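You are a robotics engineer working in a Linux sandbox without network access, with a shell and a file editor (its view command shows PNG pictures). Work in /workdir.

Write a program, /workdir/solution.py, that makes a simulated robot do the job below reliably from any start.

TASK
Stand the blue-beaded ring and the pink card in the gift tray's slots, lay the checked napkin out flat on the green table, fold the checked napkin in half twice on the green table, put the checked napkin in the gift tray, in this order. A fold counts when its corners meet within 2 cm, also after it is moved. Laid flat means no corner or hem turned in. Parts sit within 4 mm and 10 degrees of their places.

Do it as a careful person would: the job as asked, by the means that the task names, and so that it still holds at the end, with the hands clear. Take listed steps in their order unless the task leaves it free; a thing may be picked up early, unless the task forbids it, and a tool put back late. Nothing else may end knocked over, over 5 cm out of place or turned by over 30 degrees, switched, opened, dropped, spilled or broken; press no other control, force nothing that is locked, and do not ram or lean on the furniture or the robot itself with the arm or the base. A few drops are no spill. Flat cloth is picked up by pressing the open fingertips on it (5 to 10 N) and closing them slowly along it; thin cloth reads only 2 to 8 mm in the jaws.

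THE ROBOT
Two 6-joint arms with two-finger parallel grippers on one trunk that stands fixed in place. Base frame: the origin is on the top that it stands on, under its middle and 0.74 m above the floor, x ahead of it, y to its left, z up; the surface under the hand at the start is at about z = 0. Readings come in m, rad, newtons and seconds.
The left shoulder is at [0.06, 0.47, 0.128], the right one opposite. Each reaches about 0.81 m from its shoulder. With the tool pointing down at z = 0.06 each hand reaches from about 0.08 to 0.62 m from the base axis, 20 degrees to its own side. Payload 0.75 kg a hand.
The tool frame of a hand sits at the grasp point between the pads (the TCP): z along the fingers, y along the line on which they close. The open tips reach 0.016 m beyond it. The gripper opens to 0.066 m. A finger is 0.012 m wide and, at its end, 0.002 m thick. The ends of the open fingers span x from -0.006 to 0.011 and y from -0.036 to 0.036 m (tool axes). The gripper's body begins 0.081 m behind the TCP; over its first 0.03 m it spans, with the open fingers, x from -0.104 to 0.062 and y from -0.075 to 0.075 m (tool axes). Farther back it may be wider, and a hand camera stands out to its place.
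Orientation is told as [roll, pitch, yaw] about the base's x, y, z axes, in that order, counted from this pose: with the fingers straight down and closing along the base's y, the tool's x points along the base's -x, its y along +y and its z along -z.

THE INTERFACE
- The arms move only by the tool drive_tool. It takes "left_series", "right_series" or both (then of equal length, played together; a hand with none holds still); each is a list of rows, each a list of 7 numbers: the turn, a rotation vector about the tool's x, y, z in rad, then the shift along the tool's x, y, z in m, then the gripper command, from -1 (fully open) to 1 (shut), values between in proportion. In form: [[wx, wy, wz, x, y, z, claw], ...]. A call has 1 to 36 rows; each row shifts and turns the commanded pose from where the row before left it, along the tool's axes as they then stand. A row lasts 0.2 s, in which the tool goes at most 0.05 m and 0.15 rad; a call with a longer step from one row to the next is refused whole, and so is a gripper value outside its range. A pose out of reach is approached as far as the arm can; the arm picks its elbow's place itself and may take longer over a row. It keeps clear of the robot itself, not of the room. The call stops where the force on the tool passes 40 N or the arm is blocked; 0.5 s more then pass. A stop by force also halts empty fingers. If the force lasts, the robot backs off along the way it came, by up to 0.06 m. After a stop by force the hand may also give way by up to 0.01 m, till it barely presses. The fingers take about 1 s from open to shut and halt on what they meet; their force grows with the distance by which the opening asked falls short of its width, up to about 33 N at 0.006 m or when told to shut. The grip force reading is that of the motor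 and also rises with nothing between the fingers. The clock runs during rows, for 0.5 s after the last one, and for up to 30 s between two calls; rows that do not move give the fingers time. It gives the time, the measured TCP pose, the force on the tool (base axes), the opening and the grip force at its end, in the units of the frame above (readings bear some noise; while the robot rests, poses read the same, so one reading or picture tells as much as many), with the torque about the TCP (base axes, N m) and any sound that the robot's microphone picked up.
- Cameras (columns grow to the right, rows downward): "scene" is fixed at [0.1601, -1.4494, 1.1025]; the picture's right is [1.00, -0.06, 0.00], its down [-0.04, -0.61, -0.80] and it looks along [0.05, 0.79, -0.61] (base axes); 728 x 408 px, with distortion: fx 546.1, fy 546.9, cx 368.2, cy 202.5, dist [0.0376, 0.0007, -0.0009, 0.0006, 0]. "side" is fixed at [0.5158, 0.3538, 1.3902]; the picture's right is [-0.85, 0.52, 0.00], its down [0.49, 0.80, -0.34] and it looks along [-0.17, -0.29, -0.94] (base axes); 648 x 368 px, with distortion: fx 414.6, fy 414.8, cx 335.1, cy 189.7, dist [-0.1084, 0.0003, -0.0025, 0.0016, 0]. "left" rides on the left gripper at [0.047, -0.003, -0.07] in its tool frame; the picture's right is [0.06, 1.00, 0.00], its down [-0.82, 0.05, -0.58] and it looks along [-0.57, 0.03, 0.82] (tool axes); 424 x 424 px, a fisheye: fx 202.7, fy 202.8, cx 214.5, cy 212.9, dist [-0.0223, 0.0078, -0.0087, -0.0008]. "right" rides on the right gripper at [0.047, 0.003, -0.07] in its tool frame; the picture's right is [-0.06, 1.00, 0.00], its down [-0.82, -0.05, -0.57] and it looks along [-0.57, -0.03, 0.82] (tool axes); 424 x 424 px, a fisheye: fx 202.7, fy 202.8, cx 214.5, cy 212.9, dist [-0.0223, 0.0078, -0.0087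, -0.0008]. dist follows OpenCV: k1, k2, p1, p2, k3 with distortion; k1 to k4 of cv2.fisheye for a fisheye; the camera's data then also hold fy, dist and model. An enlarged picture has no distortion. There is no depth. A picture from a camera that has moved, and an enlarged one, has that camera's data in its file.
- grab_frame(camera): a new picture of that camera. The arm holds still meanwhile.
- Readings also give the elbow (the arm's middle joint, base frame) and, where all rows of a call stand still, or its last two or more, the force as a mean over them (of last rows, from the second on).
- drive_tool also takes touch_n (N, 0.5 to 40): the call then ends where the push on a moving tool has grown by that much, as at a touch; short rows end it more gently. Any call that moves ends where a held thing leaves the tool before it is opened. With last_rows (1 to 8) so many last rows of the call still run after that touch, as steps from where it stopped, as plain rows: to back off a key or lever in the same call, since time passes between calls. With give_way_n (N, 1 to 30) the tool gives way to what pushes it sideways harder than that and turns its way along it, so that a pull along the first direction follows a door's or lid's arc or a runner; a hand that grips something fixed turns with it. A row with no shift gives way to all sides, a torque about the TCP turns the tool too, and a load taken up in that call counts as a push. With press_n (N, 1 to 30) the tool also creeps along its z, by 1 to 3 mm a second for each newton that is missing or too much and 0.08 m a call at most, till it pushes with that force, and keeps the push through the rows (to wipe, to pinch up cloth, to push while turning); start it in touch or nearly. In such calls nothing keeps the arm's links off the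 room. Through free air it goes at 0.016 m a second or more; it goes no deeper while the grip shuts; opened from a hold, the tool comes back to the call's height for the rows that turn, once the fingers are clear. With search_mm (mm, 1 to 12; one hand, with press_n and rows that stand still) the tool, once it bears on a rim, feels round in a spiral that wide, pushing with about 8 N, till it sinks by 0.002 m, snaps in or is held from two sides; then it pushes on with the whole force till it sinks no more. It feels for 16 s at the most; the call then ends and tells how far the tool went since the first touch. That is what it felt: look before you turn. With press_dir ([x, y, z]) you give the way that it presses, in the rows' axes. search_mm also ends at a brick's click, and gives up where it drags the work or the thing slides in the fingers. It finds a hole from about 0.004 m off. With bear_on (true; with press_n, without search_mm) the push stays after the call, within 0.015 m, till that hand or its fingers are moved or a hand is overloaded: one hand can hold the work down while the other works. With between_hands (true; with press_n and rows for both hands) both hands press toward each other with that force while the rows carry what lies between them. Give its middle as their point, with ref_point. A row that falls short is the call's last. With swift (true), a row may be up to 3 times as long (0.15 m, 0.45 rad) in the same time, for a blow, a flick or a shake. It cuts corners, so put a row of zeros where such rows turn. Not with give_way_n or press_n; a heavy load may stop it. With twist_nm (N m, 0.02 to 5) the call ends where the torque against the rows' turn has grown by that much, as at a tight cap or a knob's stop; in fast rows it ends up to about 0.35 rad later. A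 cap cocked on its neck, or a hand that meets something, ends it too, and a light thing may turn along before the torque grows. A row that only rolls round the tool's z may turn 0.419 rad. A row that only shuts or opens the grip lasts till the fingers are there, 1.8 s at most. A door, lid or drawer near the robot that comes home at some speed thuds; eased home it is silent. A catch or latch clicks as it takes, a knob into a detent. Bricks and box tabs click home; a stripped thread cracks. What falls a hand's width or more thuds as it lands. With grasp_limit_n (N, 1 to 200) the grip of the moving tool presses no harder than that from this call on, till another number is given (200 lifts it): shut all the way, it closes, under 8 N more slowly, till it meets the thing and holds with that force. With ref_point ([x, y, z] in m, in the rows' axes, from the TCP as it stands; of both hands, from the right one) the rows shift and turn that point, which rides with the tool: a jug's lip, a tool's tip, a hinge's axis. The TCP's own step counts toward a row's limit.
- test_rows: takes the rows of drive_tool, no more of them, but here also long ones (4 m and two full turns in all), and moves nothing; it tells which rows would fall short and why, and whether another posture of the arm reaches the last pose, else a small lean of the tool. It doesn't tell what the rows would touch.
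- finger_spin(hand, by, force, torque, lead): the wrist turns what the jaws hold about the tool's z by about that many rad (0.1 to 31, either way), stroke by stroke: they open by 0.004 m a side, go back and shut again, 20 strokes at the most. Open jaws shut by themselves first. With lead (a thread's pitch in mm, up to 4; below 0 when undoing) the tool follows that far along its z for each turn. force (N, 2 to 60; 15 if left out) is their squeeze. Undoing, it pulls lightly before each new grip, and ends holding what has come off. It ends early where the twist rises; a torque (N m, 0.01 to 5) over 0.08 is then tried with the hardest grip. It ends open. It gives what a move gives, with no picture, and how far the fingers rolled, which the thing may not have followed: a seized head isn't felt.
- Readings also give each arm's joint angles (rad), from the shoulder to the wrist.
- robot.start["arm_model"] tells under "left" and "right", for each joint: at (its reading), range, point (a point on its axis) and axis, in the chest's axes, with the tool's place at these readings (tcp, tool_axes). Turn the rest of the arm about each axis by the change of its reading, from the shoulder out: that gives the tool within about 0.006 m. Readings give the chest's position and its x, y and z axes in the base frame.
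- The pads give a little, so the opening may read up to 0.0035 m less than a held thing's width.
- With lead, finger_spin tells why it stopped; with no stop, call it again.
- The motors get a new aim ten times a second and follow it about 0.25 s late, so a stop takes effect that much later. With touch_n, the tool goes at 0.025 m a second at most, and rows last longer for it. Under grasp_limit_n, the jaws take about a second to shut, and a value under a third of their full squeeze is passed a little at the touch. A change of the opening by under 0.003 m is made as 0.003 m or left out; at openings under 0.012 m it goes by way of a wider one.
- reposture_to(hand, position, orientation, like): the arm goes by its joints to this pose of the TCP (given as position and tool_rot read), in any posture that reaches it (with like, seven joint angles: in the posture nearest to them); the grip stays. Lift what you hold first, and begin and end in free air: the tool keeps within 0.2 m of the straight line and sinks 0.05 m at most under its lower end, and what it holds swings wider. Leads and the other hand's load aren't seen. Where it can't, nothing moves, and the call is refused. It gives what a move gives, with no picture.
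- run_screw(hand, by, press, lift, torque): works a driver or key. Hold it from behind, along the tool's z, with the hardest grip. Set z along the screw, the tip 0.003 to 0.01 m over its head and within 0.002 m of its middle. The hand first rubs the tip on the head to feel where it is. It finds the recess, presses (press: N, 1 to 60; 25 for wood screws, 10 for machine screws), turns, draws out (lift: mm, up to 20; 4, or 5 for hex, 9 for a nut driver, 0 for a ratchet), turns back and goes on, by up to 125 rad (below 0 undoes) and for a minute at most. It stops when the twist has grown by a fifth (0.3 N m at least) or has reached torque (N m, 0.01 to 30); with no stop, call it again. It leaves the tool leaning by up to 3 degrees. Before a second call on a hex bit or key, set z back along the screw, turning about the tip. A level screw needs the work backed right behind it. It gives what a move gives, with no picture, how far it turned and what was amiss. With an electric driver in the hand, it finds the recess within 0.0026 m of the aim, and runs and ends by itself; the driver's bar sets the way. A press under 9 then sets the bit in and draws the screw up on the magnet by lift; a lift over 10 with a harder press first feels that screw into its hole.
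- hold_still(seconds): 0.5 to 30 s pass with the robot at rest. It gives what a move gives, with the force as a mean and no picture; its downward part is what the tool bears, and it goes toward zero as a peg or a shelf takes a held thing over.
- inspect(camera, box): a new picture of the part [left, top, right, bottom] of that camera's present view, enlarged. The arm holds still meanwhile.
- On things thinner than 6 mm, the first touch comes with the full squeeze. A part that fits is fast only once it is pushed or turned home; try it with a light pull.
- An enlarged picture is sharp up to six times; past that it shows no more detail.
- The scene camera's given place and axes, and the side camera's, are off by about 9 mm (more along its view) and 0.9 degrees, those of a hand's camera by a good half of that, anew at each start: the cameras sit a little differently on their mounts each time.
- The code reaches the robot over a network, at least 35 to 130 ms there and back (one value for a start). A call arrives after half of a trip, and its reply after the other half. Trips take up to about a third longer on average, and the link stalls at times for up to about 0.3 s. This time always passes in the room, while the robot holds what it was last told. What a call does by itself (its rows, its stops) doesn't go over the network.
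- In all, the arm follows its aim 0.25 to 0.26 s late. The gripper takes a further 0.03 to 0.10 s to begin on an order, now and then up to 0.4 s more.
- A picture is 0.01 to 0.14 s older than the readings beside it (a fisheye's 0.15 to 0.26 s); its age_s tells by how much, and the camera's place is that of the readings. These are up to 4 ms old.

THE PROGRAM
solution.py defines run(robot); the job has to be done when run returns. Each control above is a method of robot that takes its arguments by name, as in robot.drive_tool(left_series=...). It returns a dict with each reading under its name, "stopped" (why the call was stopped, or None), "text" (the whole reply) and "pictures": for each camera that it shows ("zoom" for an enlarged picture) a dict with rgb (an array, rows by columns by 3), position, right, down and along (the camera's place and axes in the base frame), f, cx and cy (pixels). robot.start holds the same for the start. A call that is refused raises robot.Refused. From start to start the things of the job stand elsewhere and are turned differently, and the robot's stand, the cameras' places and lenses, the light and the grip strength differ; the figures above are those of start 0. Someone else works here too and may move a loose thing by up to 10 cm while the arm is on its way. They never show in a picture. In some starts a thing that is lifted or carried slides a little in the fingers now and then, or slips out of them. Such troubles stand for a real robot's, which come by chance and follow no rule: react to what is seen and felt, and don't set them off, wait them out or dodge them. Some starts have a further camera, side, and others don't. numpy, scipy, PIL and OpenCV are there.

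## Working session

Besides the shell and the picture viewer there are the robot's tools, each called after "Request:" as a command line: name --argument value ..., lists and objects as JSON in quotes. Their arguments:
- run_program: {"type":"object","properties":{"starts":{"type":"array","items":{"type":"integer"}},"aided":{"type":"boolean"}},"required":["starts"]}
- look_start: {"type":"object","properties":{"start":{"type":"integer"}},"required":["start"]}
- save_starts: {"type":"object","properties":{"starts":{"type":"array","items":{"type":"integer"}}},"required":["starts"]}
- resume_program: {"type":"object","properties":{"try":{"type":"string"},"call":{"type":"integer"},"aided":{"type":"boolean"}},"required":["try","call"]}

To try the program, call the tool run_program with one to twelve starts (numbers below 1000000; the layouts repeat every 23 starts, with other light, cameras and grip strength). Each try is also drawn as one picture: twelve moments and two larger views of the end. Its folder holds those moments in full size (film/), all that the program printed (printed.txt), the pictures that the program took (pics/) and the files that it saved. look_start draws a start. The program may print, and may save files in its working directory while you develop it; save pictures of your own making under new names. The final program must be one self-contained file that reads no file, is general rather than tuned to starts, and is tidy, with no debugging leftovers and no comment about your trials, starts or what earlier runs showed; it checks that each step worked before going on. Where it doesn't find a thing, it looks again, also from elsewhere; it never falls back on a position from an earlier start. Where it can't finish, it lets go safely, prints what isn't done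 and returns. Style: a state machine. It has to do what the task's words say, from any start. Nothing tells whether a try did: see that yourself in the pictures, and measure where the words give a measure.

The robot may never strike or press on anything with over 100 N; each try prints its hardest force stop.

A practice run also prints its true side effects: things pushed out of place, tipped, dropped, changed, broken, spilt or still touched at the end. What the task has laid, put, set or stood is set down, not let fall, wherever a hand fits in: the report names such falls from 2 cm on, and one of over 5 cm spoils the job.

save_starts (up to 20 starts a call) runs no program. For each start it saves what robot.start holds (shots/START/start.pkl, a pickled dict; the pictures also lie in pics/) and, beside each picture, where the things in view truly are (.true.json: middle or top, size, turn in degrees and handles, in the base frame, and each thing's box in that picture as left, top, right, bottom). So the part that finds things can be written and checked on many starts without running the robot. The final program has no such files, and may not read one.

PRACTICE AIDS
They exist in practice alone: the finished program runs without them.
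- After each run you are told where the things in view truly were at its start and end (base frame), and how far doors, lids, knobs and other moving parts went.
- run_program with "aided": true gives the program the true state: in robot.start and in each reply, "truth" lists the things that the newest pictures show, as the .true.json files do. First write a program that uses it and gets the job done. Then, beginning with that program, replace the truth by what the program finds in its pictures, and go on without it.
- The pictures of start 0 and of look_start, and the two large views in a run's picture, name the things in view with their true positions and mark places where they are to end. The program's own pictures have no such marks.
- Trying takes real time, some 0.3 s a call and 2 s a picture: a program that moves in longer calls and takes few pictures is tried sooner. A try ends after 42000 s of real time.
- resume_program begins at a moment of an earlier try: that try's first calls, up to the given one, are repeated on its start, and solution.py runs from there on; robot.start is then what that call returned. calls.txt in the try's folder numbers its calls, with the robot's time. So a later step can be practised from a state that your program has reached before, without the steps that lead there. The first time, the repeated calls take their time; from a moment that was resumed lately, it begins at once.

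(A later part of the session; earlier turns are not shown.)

```bash
cd /workdir && wc -l src/*.py && cat src/a_head.py src/b_arm.py
```

```text
   136 src/a_head.py
   198 src/b_arm.py
   127 src/c_picture.py
   166 src/d_calib.py
   259 src/e_body.py
   186 src/f_map.py
   308 src/f_things.py
   535 src/g_cloth.py
   528 src/h_parts.py
   327 src/i_job.py
  2770 total
"""Pack the gift tray: ring and card into their slots, napkin spread, folded twice and laid in.

Lengths are in metres and angles in radians, all in the base frame unless a name says otherwise.
A hand's pose has the tool's axes and lies between the fingertips.
"""
import itertools
import re
from collections import Counter, namedtuple

import cv2
import numpy as np
from scipy import ndimage
from scipy.optimize import least_squares
from scipy.spatial.transform import Rotation

X, Y, Z = np.eye(3)
OPEN = 0.066                                # widest opening of the jaws
TIP = np.array([0.0035, 0.0, 0.016])        # middle of the fingertips, in the tool frame
DOWN = np.diag([-1.0, 1.0, -1.0])           # tool axes with the fingers straight down


HOOK = [lambda *a, **k: None]  # dev
LOG = lambda *a, **k: HOOK[0](*a, **k)  # dev


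class Trouble(Exception):
    """A step did not work out."""


class Unseen(Trouble):
    """A thing is not in the pictures."""


class NoWay(Trouble):
    """A move was not made, for lack of reach or room."""


class Stopped(Trouble):
    """The robot ended a move early."""


class Lost(Stopped):
    """What a hand held has left it."""


# ---------------------------------------------------------------------------- geometry

Pose = namedtuple("Pose", "p R")


def norm(v):
    return np.linalg.norm(v, axis=-1)


def unit(v):
    v = np.asarray(v, float)
    return v / np.maximum(norm(v), 1e-12)[..., None]


def rot(w):
    return cv2.Rodrigues(np.asarray(w, float))[0]


def rotvec(R):
    return Rotation.from_matrix(R).as_rotvec()


def nearest_rotation(M):
    u, _, v = np.linalg.svd(M)
    return u @ v


def wrap(angle, period=2 * np.pi):
    return (angle + period / 2) % period - period / 2


def heading(angle):
    return np.array([np.cos(angle), np.sin(angle), 0.0])


def bearing(v):
    return np.arctan2(v[1], v[0])


def at_height(p, z):
    return np.array([p[0], p[1], z], float)


def attitude(yaw, lean=0.0, toward=None):
    """Tool axes turned by yaw about the vertical, the fingers leaning toward a bearing."""
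    toward = yaw if toward is None else toward
    return rot(lean * heading(toward - np.pi / 2)) @ rot(yaw * Z) @ DOWN


def yaw_of(R):
    """The yaw that attitude() takes to give these axes."""
    M = R @ DOWN
    return np.arctan2(M[1, 0] - M[0, 1], M[0, 0] + M[1, 1])


def compose(a, b):
    """Pose b, told in a's axes, in the frame that a is told in."""
    return Pose(a.p + a.R @ b.p, a.R @ b.R)


def inverse(a):
    return Pose(-a.R.T @ a.p, a.R.T)


def shifted(pose, by):
    return Pose(pose.p + by, pose.R)


def backed(pose, by):
    """A hand's pose, drawn back along its fingers."""
    return shifted(pose, -by * pose.R[:, 2])


def blend(a, b, t):
    return Pose(a.p + (b.p - a.p) * t, rot(rotvec(b.R @ a.R.T) * t) @ a.R)


def outside(beyond):
    """Distance from a solid, given how far a point lies beyond its faces."""
    return norm(np.maximum(beyond, 0)) + np.minimum(beyond.max(-1), 0)


def drum_distance(centre, size, points):
    """Distance from an upright drum of some radius and height."""
    return outside(np.stack([norm((points - centre)[..., :2]), points[..., 2]], -1) - size)


def rectangle(centre, yaw, size, z):
    """Corners, counter-clockwise, of a level rectangle whose first side runs along yaw."""
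    signs = np.array([[-1, -1], [1, -1], [1, 1], [-1, 1]]) * np.asarray(size) / 2
    return at_height(centre, z) + signs @ [heading(yaw), heading(yaw + np.pi / 2)]
from a_head import *

# ---------------------------------------------------------------------------- arms


class Arm:
    """One arm: its kinematics, the errors of its readings, and what it was last told."""

    JOINTS = [0, 1, 3, 4, 5, 6]
    # Spread of the errors: joint zeros, place and tilt of the base, place and turn of the camera.
    SPREAD = np.array([0.03] * 6 + [0.003] * 3 + [0.003] * 2 + [0.006] * 3 + [0.007] * 3)
    STIFFNESS = np.array([200.0, 400.0, 190.0, 50.0, 50.0, 20.0])       # of the joints, N m per rad
    # Balls that enclose the gripper's body and camera: x, y, z from the fingertips, and radius.
    HAND = np.array([[0.045, 0.0, -0.09, 0.025], [-0.09, 0.0, -0.112, 0.022], [-0.045, 0.0, -0.125, 0.035],
                     [0.0, 0.055, -0.12, 0.03], [0.0, -0.055, -0.12, 0.03], [0.0, 0.0, -0.14, 0.045]])
    FINGER = np.array([[-0.005, 0.016, -0.068, 0.026], [-0.003, 0.011, -0.04, 0.018], [-0.001, 0.005, -0.015, 0.011]])
    SOLID = 16                                                          # so many balls come before the fingers'
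    NO_BALLS = np.zeros((0, 4))
    # The robot keeps these balls of the hand out of a drum of this radius and height round the arm's base.
    ENVELOPE = np.array([[x, side * y, z, radius] for side in (1, -1) for x, y, z, radius in (
        (-0.006, 0.034, -0.054, 0.023), (-0.067, 0.028, -0.117, 0.022), (0.029, 0.038, -0.102, 0.024))])
    DRUM = np.array([0.117, 0.083])

    def __init__(self, start, name):
        self.name = name
        self.side = 1 if name == "left" else -1
        model = start["arm_model"][name]
        chest, axes = np.array(start["chest position"]), np.array(start["chest axes"])
        self.zero = np.array(model["at"])[self.JOINTS]
        self.limits = np.array(model["range"])[self.JOINTS]
        self.points = np.array(model["point"])[self.JOINTS] @ axes + chest
        self.axes = unit(np.array(model["axis"])[self.JOINTS] @ axes)
        R = nearest_rotation((np.array(model["tool_axes"]) @ axes).T)
        self.tool = Pose(np.array(model["tcp"]) @ axes + chest + R @ TIP, R)
        self.shoulder = self.points[1]
        self.errors = np.zeros(len(self.SPREAD))
        self.read(start)
        self.mount = compose(inverse(self.reading), camera_pose(start["pictures"][name]))
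        self.bias, self.push = np.zeros(6), np.zeros(3)
        self.berth = 0.008                  # that the hand gives the drum
        self.cargo = None                   # the rigid thing in the hand
        self.width = OPEN if self.gap > OPEN - 0.003 else self.gap
        self.take_reading_as_command()

    def read(self, reply):
        R = Rotation.from_euler("xyz", reply[self.name + "_tool_rot"]).as_matrix() @ DOWN
        self.reading = Pose(reply[self.name + "_position"] + R @ TIP, R)
        self.q = self.joints_of(self.reading, np.array(reply[self.name + "_joint angles"])[self.JOINTS])
        self.gap = reply[self.name + "_grip_width"]
        self.force = np.array(reply.get(self.name + "_mean force", reply[self.name + "_force"]))

    def take_reading_as_command(self):
        self.command, self.goal, self.way = self.reading, self.q, np.zeros(6)

    def chain(self, q):
        """Tool pose, and a point and the direction of each joint's axis, at these joint angles."""
        R, t = np.eye(3), np.zeros(3)
        points, axes = np.empty((6, 3)), np.empty((6, 3))
        for j in range(6):
            points[j], axes[j] = R @ self.points[j] + t, R @ self.axes[j]
            R = R @ rot(self.axes[j] * (q[j] - self.zero[j]))
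            t = points[j] - R @ self.points[j]
        return Pose(R @ self.tool.p + t, R @ self.tool.R), points, axes

    def invert(self, pose, seed):
        """Joint angles next to the seed that come nearest to a pose, and by how much they miss it."""
        q = np.array(seed, float)
        for _ in range(25):
            (p, R), points, axes = self.chain(q)
            miss = np.r_[pose.p - p, 0.2 * rotvec(pose.R @ R.T)]
            if norm(miss) < 1e-6:
                break
            J = np.r_[np.cross(axes, p - points).T, 0.2 * axes.T]
            step = np.linalg.solve(J.T @ J + 1e-6 * np.eye(6), J.T @ miss)
            q += step * min(1.0, 0.5 / np.abs(step).max())
        return q, norm(miss)

    def joints_of(self, reading, seed):
        q, miss = self.invert(reading, seed)
        return q if miss < 1e-4 and np.abs(q - seed).max() < 0.005 else np.array(seed)

    def pose_at(self, q, errors=None):
        """Where the tool truly is when the joints read q."""
        e = self.errors if errors is None else errors
        p, R = self.chain(q + e[:6])[0]
        tilt = rot([e[9], e[10], 0.0])
        return Pose(self.shoulder + tilt @ (p - self.shoulder) + e[6:9], tilt @ R)

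    def mount_with(self, errors):
        return Pose(self.mount.p + errors[11:14], rot(errors[14:17]) @ self.mount.R)

    def camera_at(self, q, errors=None):
        e = self.errors if errors is None else errors
        return compose(self.pose_at(q, e), self.mount_with(e))

    @property
    def parked(self):
        """Joint angles at which the arm is out of the other one's way."""
        return self.solve(self.upright(np.array([0.34, 0.44 * self.side, 0.24]), -0.5 * self.side))

    @property
    def load(self):
        """Balls round the cargo."""
        return self.cargo.balls if self.cargo else self.NO_BALLS

    @property
    def pose(self):
        return self.pose_at(self.q)

    @property
    def aim(self):
        return self.pose_at(self.goal)

    def balls(self, q):
        """Centres and radii of balls that enclose the arm, its fingers and its load."""
        (p, R), points, axes = self.chain(q + self.errors[:6])
        shoulder, elbow, wrist = points[[1, 2, 4]]
        knee = elbow + 0.06 * np.sign(self.axes[1] @ np.cross(self.tool.p - self.shoulder, Z)) * unit(
            np.cross(axes[1], elbow - shoulder))
        finger = self.FINGER + [0, self.width / 2, 0, 0]
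        hand = np.r_[self.HAND, finger, finger * [1, -1, 1, 1], self.load]
        centres = np.r_[np.linspace(shoulder, knee, 5)[1:], np.linspace(elbow, wrist, 6), p + hand[:, :3] @ R.T]
        return centres, np.r_[[0.045] * 10, hand[:, 3]]

    def posture_for(self, pose):
        """A first guess of the joint angles: elbow up, forearm unrolled, wrist bent down."""
        out = pose.p - 0.216 * pose.R[:, 2] - self.shoulder
        sense = self.axes[0, 2]
        q = np.array([sense * bearing(out), 0.0, 1.5, 0.0, 1.5, 0.0])
        R = self.chain(q)[0].R
        swing = np.cross(R[:, 2], pose.R[:, 2])
        R = rot(unit(swing) * np.arctan2(norm(swing), R[:, 2] @ pose.R[:, 2])) @ R
        q[5] = np.sign(self.axes[5] @ self.tool.R[:, 2]) * rotvec(R.T @ pose.R)[2]
        return q

    def solve(self, pose, seed=None):
        """The joint readings at which the tool truly has this pose, or None if it can't."""
        e = self.errors
        untilt = rot([-e[9], -e[10], 0.0])
        ideal = Pose(self.shoulder + untilt @ (pose.p - self.shoulder - e[6:9]), untilt @ pose.R)
        q, miss = self.invert(ideal, self.posture_for(ideal) if seed is None else seed + e[:6])
        q -= e[:6]
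        if seed is None:
            q[5] = wrap(q[5])
        return q if miss < 1e-4 and self.margin(q) > 0 else None

    def upright(self, tip, yaw, least=0.0):
        """The pose at a point that leans outward no more than the arm needs to reach it."""
        upper, fore, hand = norm(np.diff([self.shoulder, self.points[2], self.points[4], self.tool.p], axis=0))
        out, leans = tip - self.shoulder, np.arange(least, 1.75, 0.02)
        far, high = norm(out[:2]) - hand * np.sin(leans), out[2] + hand * np.cos(leans)
        span = np.hypot(far, high)
        dip = np.arccos(np.clip((span ** 2 + fore ** 2 - upper ** 2) / (2 * span * fore), -1, 1))
        bend = np.pi / 2 - leans + np.arctan2(high, far) - dip
        strain = np.maximum(span - upper - fore + 0.036, 0) * 30 + np.maximum(bend - self.limits[4, 1] + 0.2, 0)
        return Pose(np.asarray(tip, float), attitude(yaw, leans[np.argmin(strain + 0.3 * leans)], bearing(out)))

    def margin(self, q):
        """How far a posture is from the joints' ends, a straight elbow, a straight wrist and the arm's base."""
        ends = min((q - self.limits[:, 0]).min(), (self.limits[:, 1] - q).min()) - 0.05
        p, R = self.chain(q)[0]
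        base = drum_distance(self.shoulder, self.DRUM, p + self.ENVELOPE[:, :3] @ R.T) - self.ENVELOPE[:, 3]
        return min(ends, q[2] - 0.4, q[4] - 0.2, 20 * (base.min() - self.berth))

    def lead(self, q):
        """By how much the joints' command has to lead them against sag and friction, and to push."""
        (p, _), points, axes = self.chain(q)
        reach = norm((points[4] - self.shoulder)[:2])
        sag = np.array([0.0, -0.05 * reach, -0.0045, 0.0, -0.0015, 0.0])
        friction = np.array([0.0033, 0.009 + 0.018 * reach, 0.006, 0.0025, 0.003, 0.005])
        return self.bias + sag + self.way * friction + np.cross(axes, p - points) @ self.push / self.STIFFNESS

    def learn(self):
        """At rest in free air: take up a part of what the joints that moved fell short of their goal."""
        short = 0.6 * np.clip(self.goal - self.q, -0.02, 0.02) * (np.abs(self.way) == 1)
        self.bias, self.goal = self.bias + short, self.goal - short

    def order(self, q, width):
        """The pose to command next, so that the joints go to q, and the gripper's value for this width."""
        self.way = np.clip(self.way + (q - self.goal) / 0.001, -1, 1)
        self.goal, self.width = q, width
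        self.command = self.chain(q + self.lead(q))[0]
        return self.command, np.clip(1 - 2 * width / OPEN, -1, 1)


def drive_row(old, new, claw):
    shift, turn = compose(inverse(old), new)
    return [float(v) for v in np.r_[rotvec(turn), shift + TIP - turn @ TIP, claw]]


def rows_between(a, b, step, turn):
    """How many rows it takes from one pose to another."""
    return int(max(1, np.ceil(norm(b.p - a.p) / step), np.ceil(norm(rotvec(b.R @ a.R.T)) / turn)))


def camera_pose(data):
    axes = np.array([data["right"], data["down"], data["along"]], float)
    return Pose(np.array(data["position"], float), nearest_rotation(axes.T))
```

```bash
cd /workdir && cat src/i_job.py | head -520
```

```text
from h_parts import *

# ---------------------------------------------------------------------------- the job

BENCH_SIDE = np.array([0.19, 0.26, 0.0])        # round here the things are looked for first

# A state may be entered so often, a search in vain counting thrice. After a trouble in it, the job goes on in
# its fallback state.
State = namedtuple("State", "visits fallback")
STATES = {"survey": State(3, "survey"),
          "ring": State(14, "ring"),
          "card": State(10, "card"),
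          "check_card": State(5, "check_card"),
          "stand_back": State(5, "stand_back"),
          "clear_table": State(4, "clear_table"),
          "inspect_napkin": State(70, "inspect_napkin"),
          "flatten": State(45, "inspect_napkin"),
          "first_fold": State(10, "inspect_napkin"),
          "place_napkin": State(30, "inspect_napkin"),
          "second_fold": State(8, "inspect_napkin"),
          "stow_napkin": State(6, "inspect_napkin"),
          "block_back": State(5, "block_back")}
STEPS = ["stand the ring in its slot", "stand the card in its slot", "lay the napkin out flat",
         "fold the napkin twice", "put the napkin in the tray"]


class Job:
    """The job as a state machine. Each state is a method that does a step and returns the next state."""

    def __init__(self, robot):
        self.body = Body(robot)
        self.room, self.left, self.right = self.body.room, self.body.left, self.body.right
        self.visits = Counter()
        self.done = 0               # of the STEPS
        self.unsure = set()         # things to look for anew before they are handled
        self.tray = None            # its x, y and yaw
        self.napkin = BENCH         # where it was last seen or laid
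        self.top = None             # its last view
        self.folds = 0              # begun since it last lay flat
        self.facing = X             # the way that its open edge faces, or else its last fold
        self.used = []              # places of the last pinches
        self.ears = 0               # lays with this face up that left a corner tucked in

    def run(self, state="survey"):
        while state and self.visits[state] < STATES[state].visits:
            self.visits[state] += 1
            LOG('state', state)
            try:
                state = getattr(self, state)()
            except (Trouble, self.body.robot.Refused) as trouble:
                print(f"{state}: {trouble}")
                LOG('trouble', trouble)
                self.visits[state] += 2 * isinstance(trouble, Unseen)
                self.recover(trouble)
                state = STATES[state].fallback
        self.finish()

    # ------------------------------------------------------------------------ states

    def survey(self):
        """Calibrate the arms and their cameras on the table and the tray, and find the things."""
        body, room = self.body, self.room
        for arm in body.arms:
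            body.synchronise(arm)
        pictures = survey(body, 0.02 * (self.visits["survey"] - 1))
        tray = guess_tray(pictures)
        if tray is None:
            raise Trouble("the tray is not in view")
        table, tray, miss = calibrate(body.arms, pictures, tray)
        LOG('calibrated', table, tray, miss)
        if miss > 0.6:
            raise Trouble("the pictures don't agree")
        room.table = table
        self.note_tray(tray)
        body.greens = {arm: np.median([p.green for p in pictures if p.arm is arm], axis=0) for arm in body.arms}
        pictures = [picture for picture in pictures if picture.arm is self.left]
        for name in ("ring", "full stand", "block"):
            frame = spot(room, name, pictures, BENCH_SIDE, 0.5)
            if frame is None:
                find(body, name, BENCH_SIDE)
            else:
                note_place(room, name, frame)
        room.boxes.pop("napkin", None)
        heap = TopView(pictures, room, 0.02)
        centre, size, degrees = cv2.minAreaRect(heap.outline[:, :2].astype(np.float32))
        self.napkin = heap.middle
        room.boxes["napkin"] = Box(at_height(centre, 0), np.radians(degrees), size, 0.08)
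        return "ring"

    def ring(self):
        """One move of the ring: onto its foot, to the right hand, or into its slot."""
        body, slot = self.body, self.slot("ring")
        frame, places = self.locate("ring"), hand_over_places(self.room, "ring")
        if has_fallen(frame):
            arms = sorted(body.arms, key=lambda arm: norm(frame.p - arm.shoulder))
            if not any(bring(body, arm, "fallen ring", places) for arm in arms):
                raise Trouble("the fallen ring is out of reach")
            return "ring"
        slot = None if self.is_far(frame) else slot_in(body, self.right, "ring", slot)
        if slot is None:
            if not any(bring(body, self.left, name, places) for name in ("ring", "cornered ring")):
                raise Trouble("the ring is out of reach")
            return "ring"
        seen = measure(body, self.right, "ring", shifted(slot, SLOT_FLOOR * Z), LOOSE)
        if seen is None:
            raise Trouble("the ring is not in its slot")
        note_place(self.room, "ring", seen)
        if not is_seated(seen, slot):
            return "ring"
        self.done = 1
        return "card"

    def card(self):
        """One move of the card: in its stand to the right hand, or from there into its slot."""
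        body, slot = self.body, self.slot("card")
        far = self.right.cargo is None and self.is_far(self.locate("card"))
        if not far and slot_in(body, self.right, "card", slot):
            return "check_card"
        if not bring(body, self.left, "full stand", hand_over_places(self.room, "stand")):
            nudge_stand(body, self.left)
        return "card"

    def check_card(self):
        slot = self.slot("card")
        seen = card_in_slot(self.body, self.right, slot)
        if seen is None:
            raise Unseen("the card is not in its slot")
        if not is_seated(seen, slot):
            retake_card(self.body, self.right, seen)
            return "card"
        self.done = 2
        return "stand_back"

    def stand_back(self):
        return "clear_table" if self.put_back("stand") else "stand_back"

    def clear_table(self):
        """Move the ring's block aside if the napkin would sweep over it."""
        self.unsure.add("block")
        frame = self.locate("block")
        if box_distance(WORK, rectangle(frame.p, bearing(frame.R[:, 0]), BLOCK.size, 0.0)).min() < 0.005:
            if not any(bring(self.body, arm, "block", places_aside(self.room, frame)) for arm in self.body.arms):
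                raise Trouble("the block is out of reach")
            return "clear_table"
        del self.room.boxes["napkin"]
        return "inspect_napkin"

    def inspect_napkin(self):
        """See how the napkin lies, and go on from there."""
        top = self.top = see_napkin(self.body, self.napkin)
        self.napkin, quad = top.middle, top.quad()
        folds = folds_of(quad)
        LOG('napkin', top, folds)
        if self.folds == 2 and lies_in(top, self.room.boxes["bed"]):
            self.done = 5
            return "block_back"
        if folds is None or folds > self.folds or box_distance(WORK, top.outline).max() > 0.1:
            self.done = 2
            return "flatten"
        self.done = 3 + folds // 2
        if folds == 0:
            return "first_fold"
        near, far = top.across(self.facing)
        self.facing, (centre, facing) = unit(near - far), self.station()
        if norm((near + far)[:2] / 2 - centre[:2]) > 0.03 or self.facing @ facing < 0.985:
            return "place_napkin"
        return "second_fold" if folds == 1 else "stow_napkin"

    def flatten(self):
        """Spread the napkin by the likeliest hem; if it lies in a heap or shows none, trail it out by a corner.

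        A corner that curls under tucks itself in at every lay, so then the napkin is turned over."""
        body, top, used = self.body, self.top, self.used
        self.folds, self.ears = 0, self.ears + has_ear(top.quad())
        flip = self.ears > 1
        hems = [hem._replace(merit=hem.merit - 0.3 * sum(staleness(grip.p, used) for grip in hem.grips))
                for hem in (top.hems() if self.visits["flatten"] > 1 else [])]
        for hem in sorted(hems, key=lambda hem: -hem.merit)[:10]:
            lay = hem.merit > 0.45 and plan_spread(body, hem, top.middle, flip)
            if lay:
                LOG('hem', hem)
                LOG('flip', flip)
                self.used = used[-4:] + [grip.p for grip in hem.grips]
                spread(body, lay, hem)
                self.used, self.napkin = [arm.pose.p for arm in body.arms], BENCH
                self.ears *= not flip
                return "inspect_napkin"
        poses, path = plan_trail(body, top, used)
        LOG('trail', poses)
        self.used = used[-4:] + [pose.p for pose in poses.values()]
        pinch(body, poses)
        self.napkin = BENCH
        body.follow(path, step=0.033, free=False, skip=["bed"])
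        release(body, list(poses))
        self.used, self.ears = [], 0
        return "inspect_napkin"

    def first_fold(self):
        self.folds = 0
        fold_first(self.body, self.top.quad().corners)
        self.folds, self.facing, self.napkin = 1, X, BENCH
        return "inspect_napkin"

    def place_napkin(self):
        """Slide the folded napkin round to where it is handy for its next step."""
        middle, (centre, facing) = np.mean(self.top.across(self.facing), axis=0), self.station()
        turn, along = wrap(bearing(facing) - bearing(self.facing)), np.cross(Z, self.facing)
        turn /= np.ceil(abs(turn) / 1.3)
        if self.folds == 1:
            along *= np.sign(along @ (Y - X))
            grips = {arm: Grip(middle + 0.11 * arm.side * along, bearing(self.facing)) for arm in self.body.arms}
        else:
            grips = {self.right: Grip(middle, bearing(along))}
        slide(self.body, grips, centre, turn, TOUCH + 0.003 * self.folds)
        self.facing, self.napkin = rot(0.8 * turn * Z) @ self.facing, centre
        return "inspect_napkin"

    def second_fold(self):
        fold_second(self.body, self.top.quad().corners, self.facing)
        self.folds, self.facing = 2, np.cross(Z, self.facing)
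        self.napkin = self.napkin - 0.085 * self.facing
        return "inspect_napkin"

    def stow_napkin(self):
        self.note_tray(find_tray(self.body, self.tray))
        bed = self.room.boxes["bed"]
        stow(self.body, self.top.across(self.facing)[0], self.facing, bed)
        self.napkin = bed.centre
        return "inspect_napkin"

    def block_back(self):
        return None if self.put_back("block") else "block_back"

    # ------------------------------------------------------------------------ helpers of the states

    def note_tray(self, tray):
        self.tray = tray
        self.room.boxes.update({name: in_tray(tray, box) for name, box in TRAY_PARTS.items()})

    def slot(self, name):
        if "tray" in self.unsure:
            self.note_tray(find_tray(self.body, self.tray))
            self.unsure.remove("tray")
        return frame_of(in_tray(self.tray, SLOTTED[name]))

    def locate(self, name):
        """A thing's frame; after a trouble it is looked for anew."""
        place = ITEMS[name].place
        if place in self.unsure:
            find(self.body, name, self.room.frames[place].p)
            self.unsure.remove(place)
        return self.room.frames[place]

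    def is_far(self, frame):
        """Whether a thing is better brought nearer than taken by the right hand where it stands."""
        return norm((frame.p - self.right.shoulder)[:2]) > 0.6

    def is_home(self, name):
        home = self.room.homes.get(name)
        off = home and compose(inverse(home), self.room.frames[name])
        return home is None or (norm(off.p) < 0.043 and off.R[0, 0] > 0.94)

    def put_back(self, name):
        """Stand a block where it was first grasped, or as near as a hand gets; tells whether it is seen there."""
        if not self.is_home(name):
            self.locate(name)
            goals = places_near(self.room.homes[name])
            arm = next((arm for arm in self.body.arms if bring(self.body, arm, name, goals)), None)
            seen = arm and measure(self.body, arm, name, self.room.frames[name])
            if not seen:
                raise Trouble(f"the {name} is not back in its place")
            note_place(self.room, name, seen)
        return self.is_home(name)

    def station(self):
        """Where the folded napkin is to lie for its next step, and the way that it is to face."""
        bed = self.room.boxes["bed"]
        toward = heading(bed.yaw - np.pi / 2)
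        return (BENCH + [0.01, 0.045, 0], heading(-np.pi / 4)) if self.folds == 1 else (bed.centre - 0.3 * toward, toward)

    def attempt(self, action, *arguments):
        """Do something that may fail without further harm; tells whether it worked."""
        try:
            action(*arguments)
            return True
        except (Trouble, self.body.robot.Refused) as trouble:
            LOG('trouble', trouble)
            print(f"while letting go: {trouble}")
            return False

    def recover(self, trouble, keep_card=True):
        """Set down what the hands hold, and raise them. A card is kept, as it can't be picked off the table."""
        body = self.body
        self.unsure |= {"ring", "stand", "block"} | ({"tray"} if "slot" in str(trouble) else set())
        for arm in body.arms:
            if not isinstance(trouble, (Stopped, NoWay)):
                arm.push = np.zeros(3)
            if arm.cargo and (isinstance(trouble, Lost) or arm.gap < arm.cargo.grasp.width - 0.006):
                name, arm.cargo, frame = arm.cargo.name, None, compose(arm.pose, arm.cargo.held)
                if name != "card":
                    note_place(self.room, name, level(frame, 0.0))
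            if arm.cargo and not (keep_card and arm.cargo.name == "card"):
                self.attempt(carry, body, arm, hand_over_places(self.room, arm.cargo.name))
                self.attempt(put_down, body, arm)
        holders = [arm for arm in body.arms if holds_cloth(arm)]
        for arm in body.arms:
            if arm.cargo is None and arm not in holders and arm.pose.p[2] < 0.1:
                self.attempt(body.grip, {arm: max(arm.width, DEEP_BITE)})
                self.attempt(withdraw, body, [arm])
        if holders:
            self.napkin = at_height(holders[0].pose.p, 0)
            self.attempt(lower_cloth, body, holders)
            self.attempt(release, body, holders)

    def finish(self):
        """Let go, put back what was moved aside, clear the hands and tell what is not done."""
        if self.done < len(STEPS):
            self.recover(Trouble("giving up"), keep_card=False)
            for name in ("stand", "block") if self.done > 1 else ():
                self.attempt(self.put_back, name)
        self.attempt(self.body.travel, {arm: arm.parked for arm in self.body.arms})
        left = STEPS[self.done:] + [f"put the {name} back" for name in ("stand", "block") if not self.is_home(name)]
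        print("Not done: " + "; ".join(left) + "." if left else "All done.")


def run(robot):
    Job(robot).run()
```

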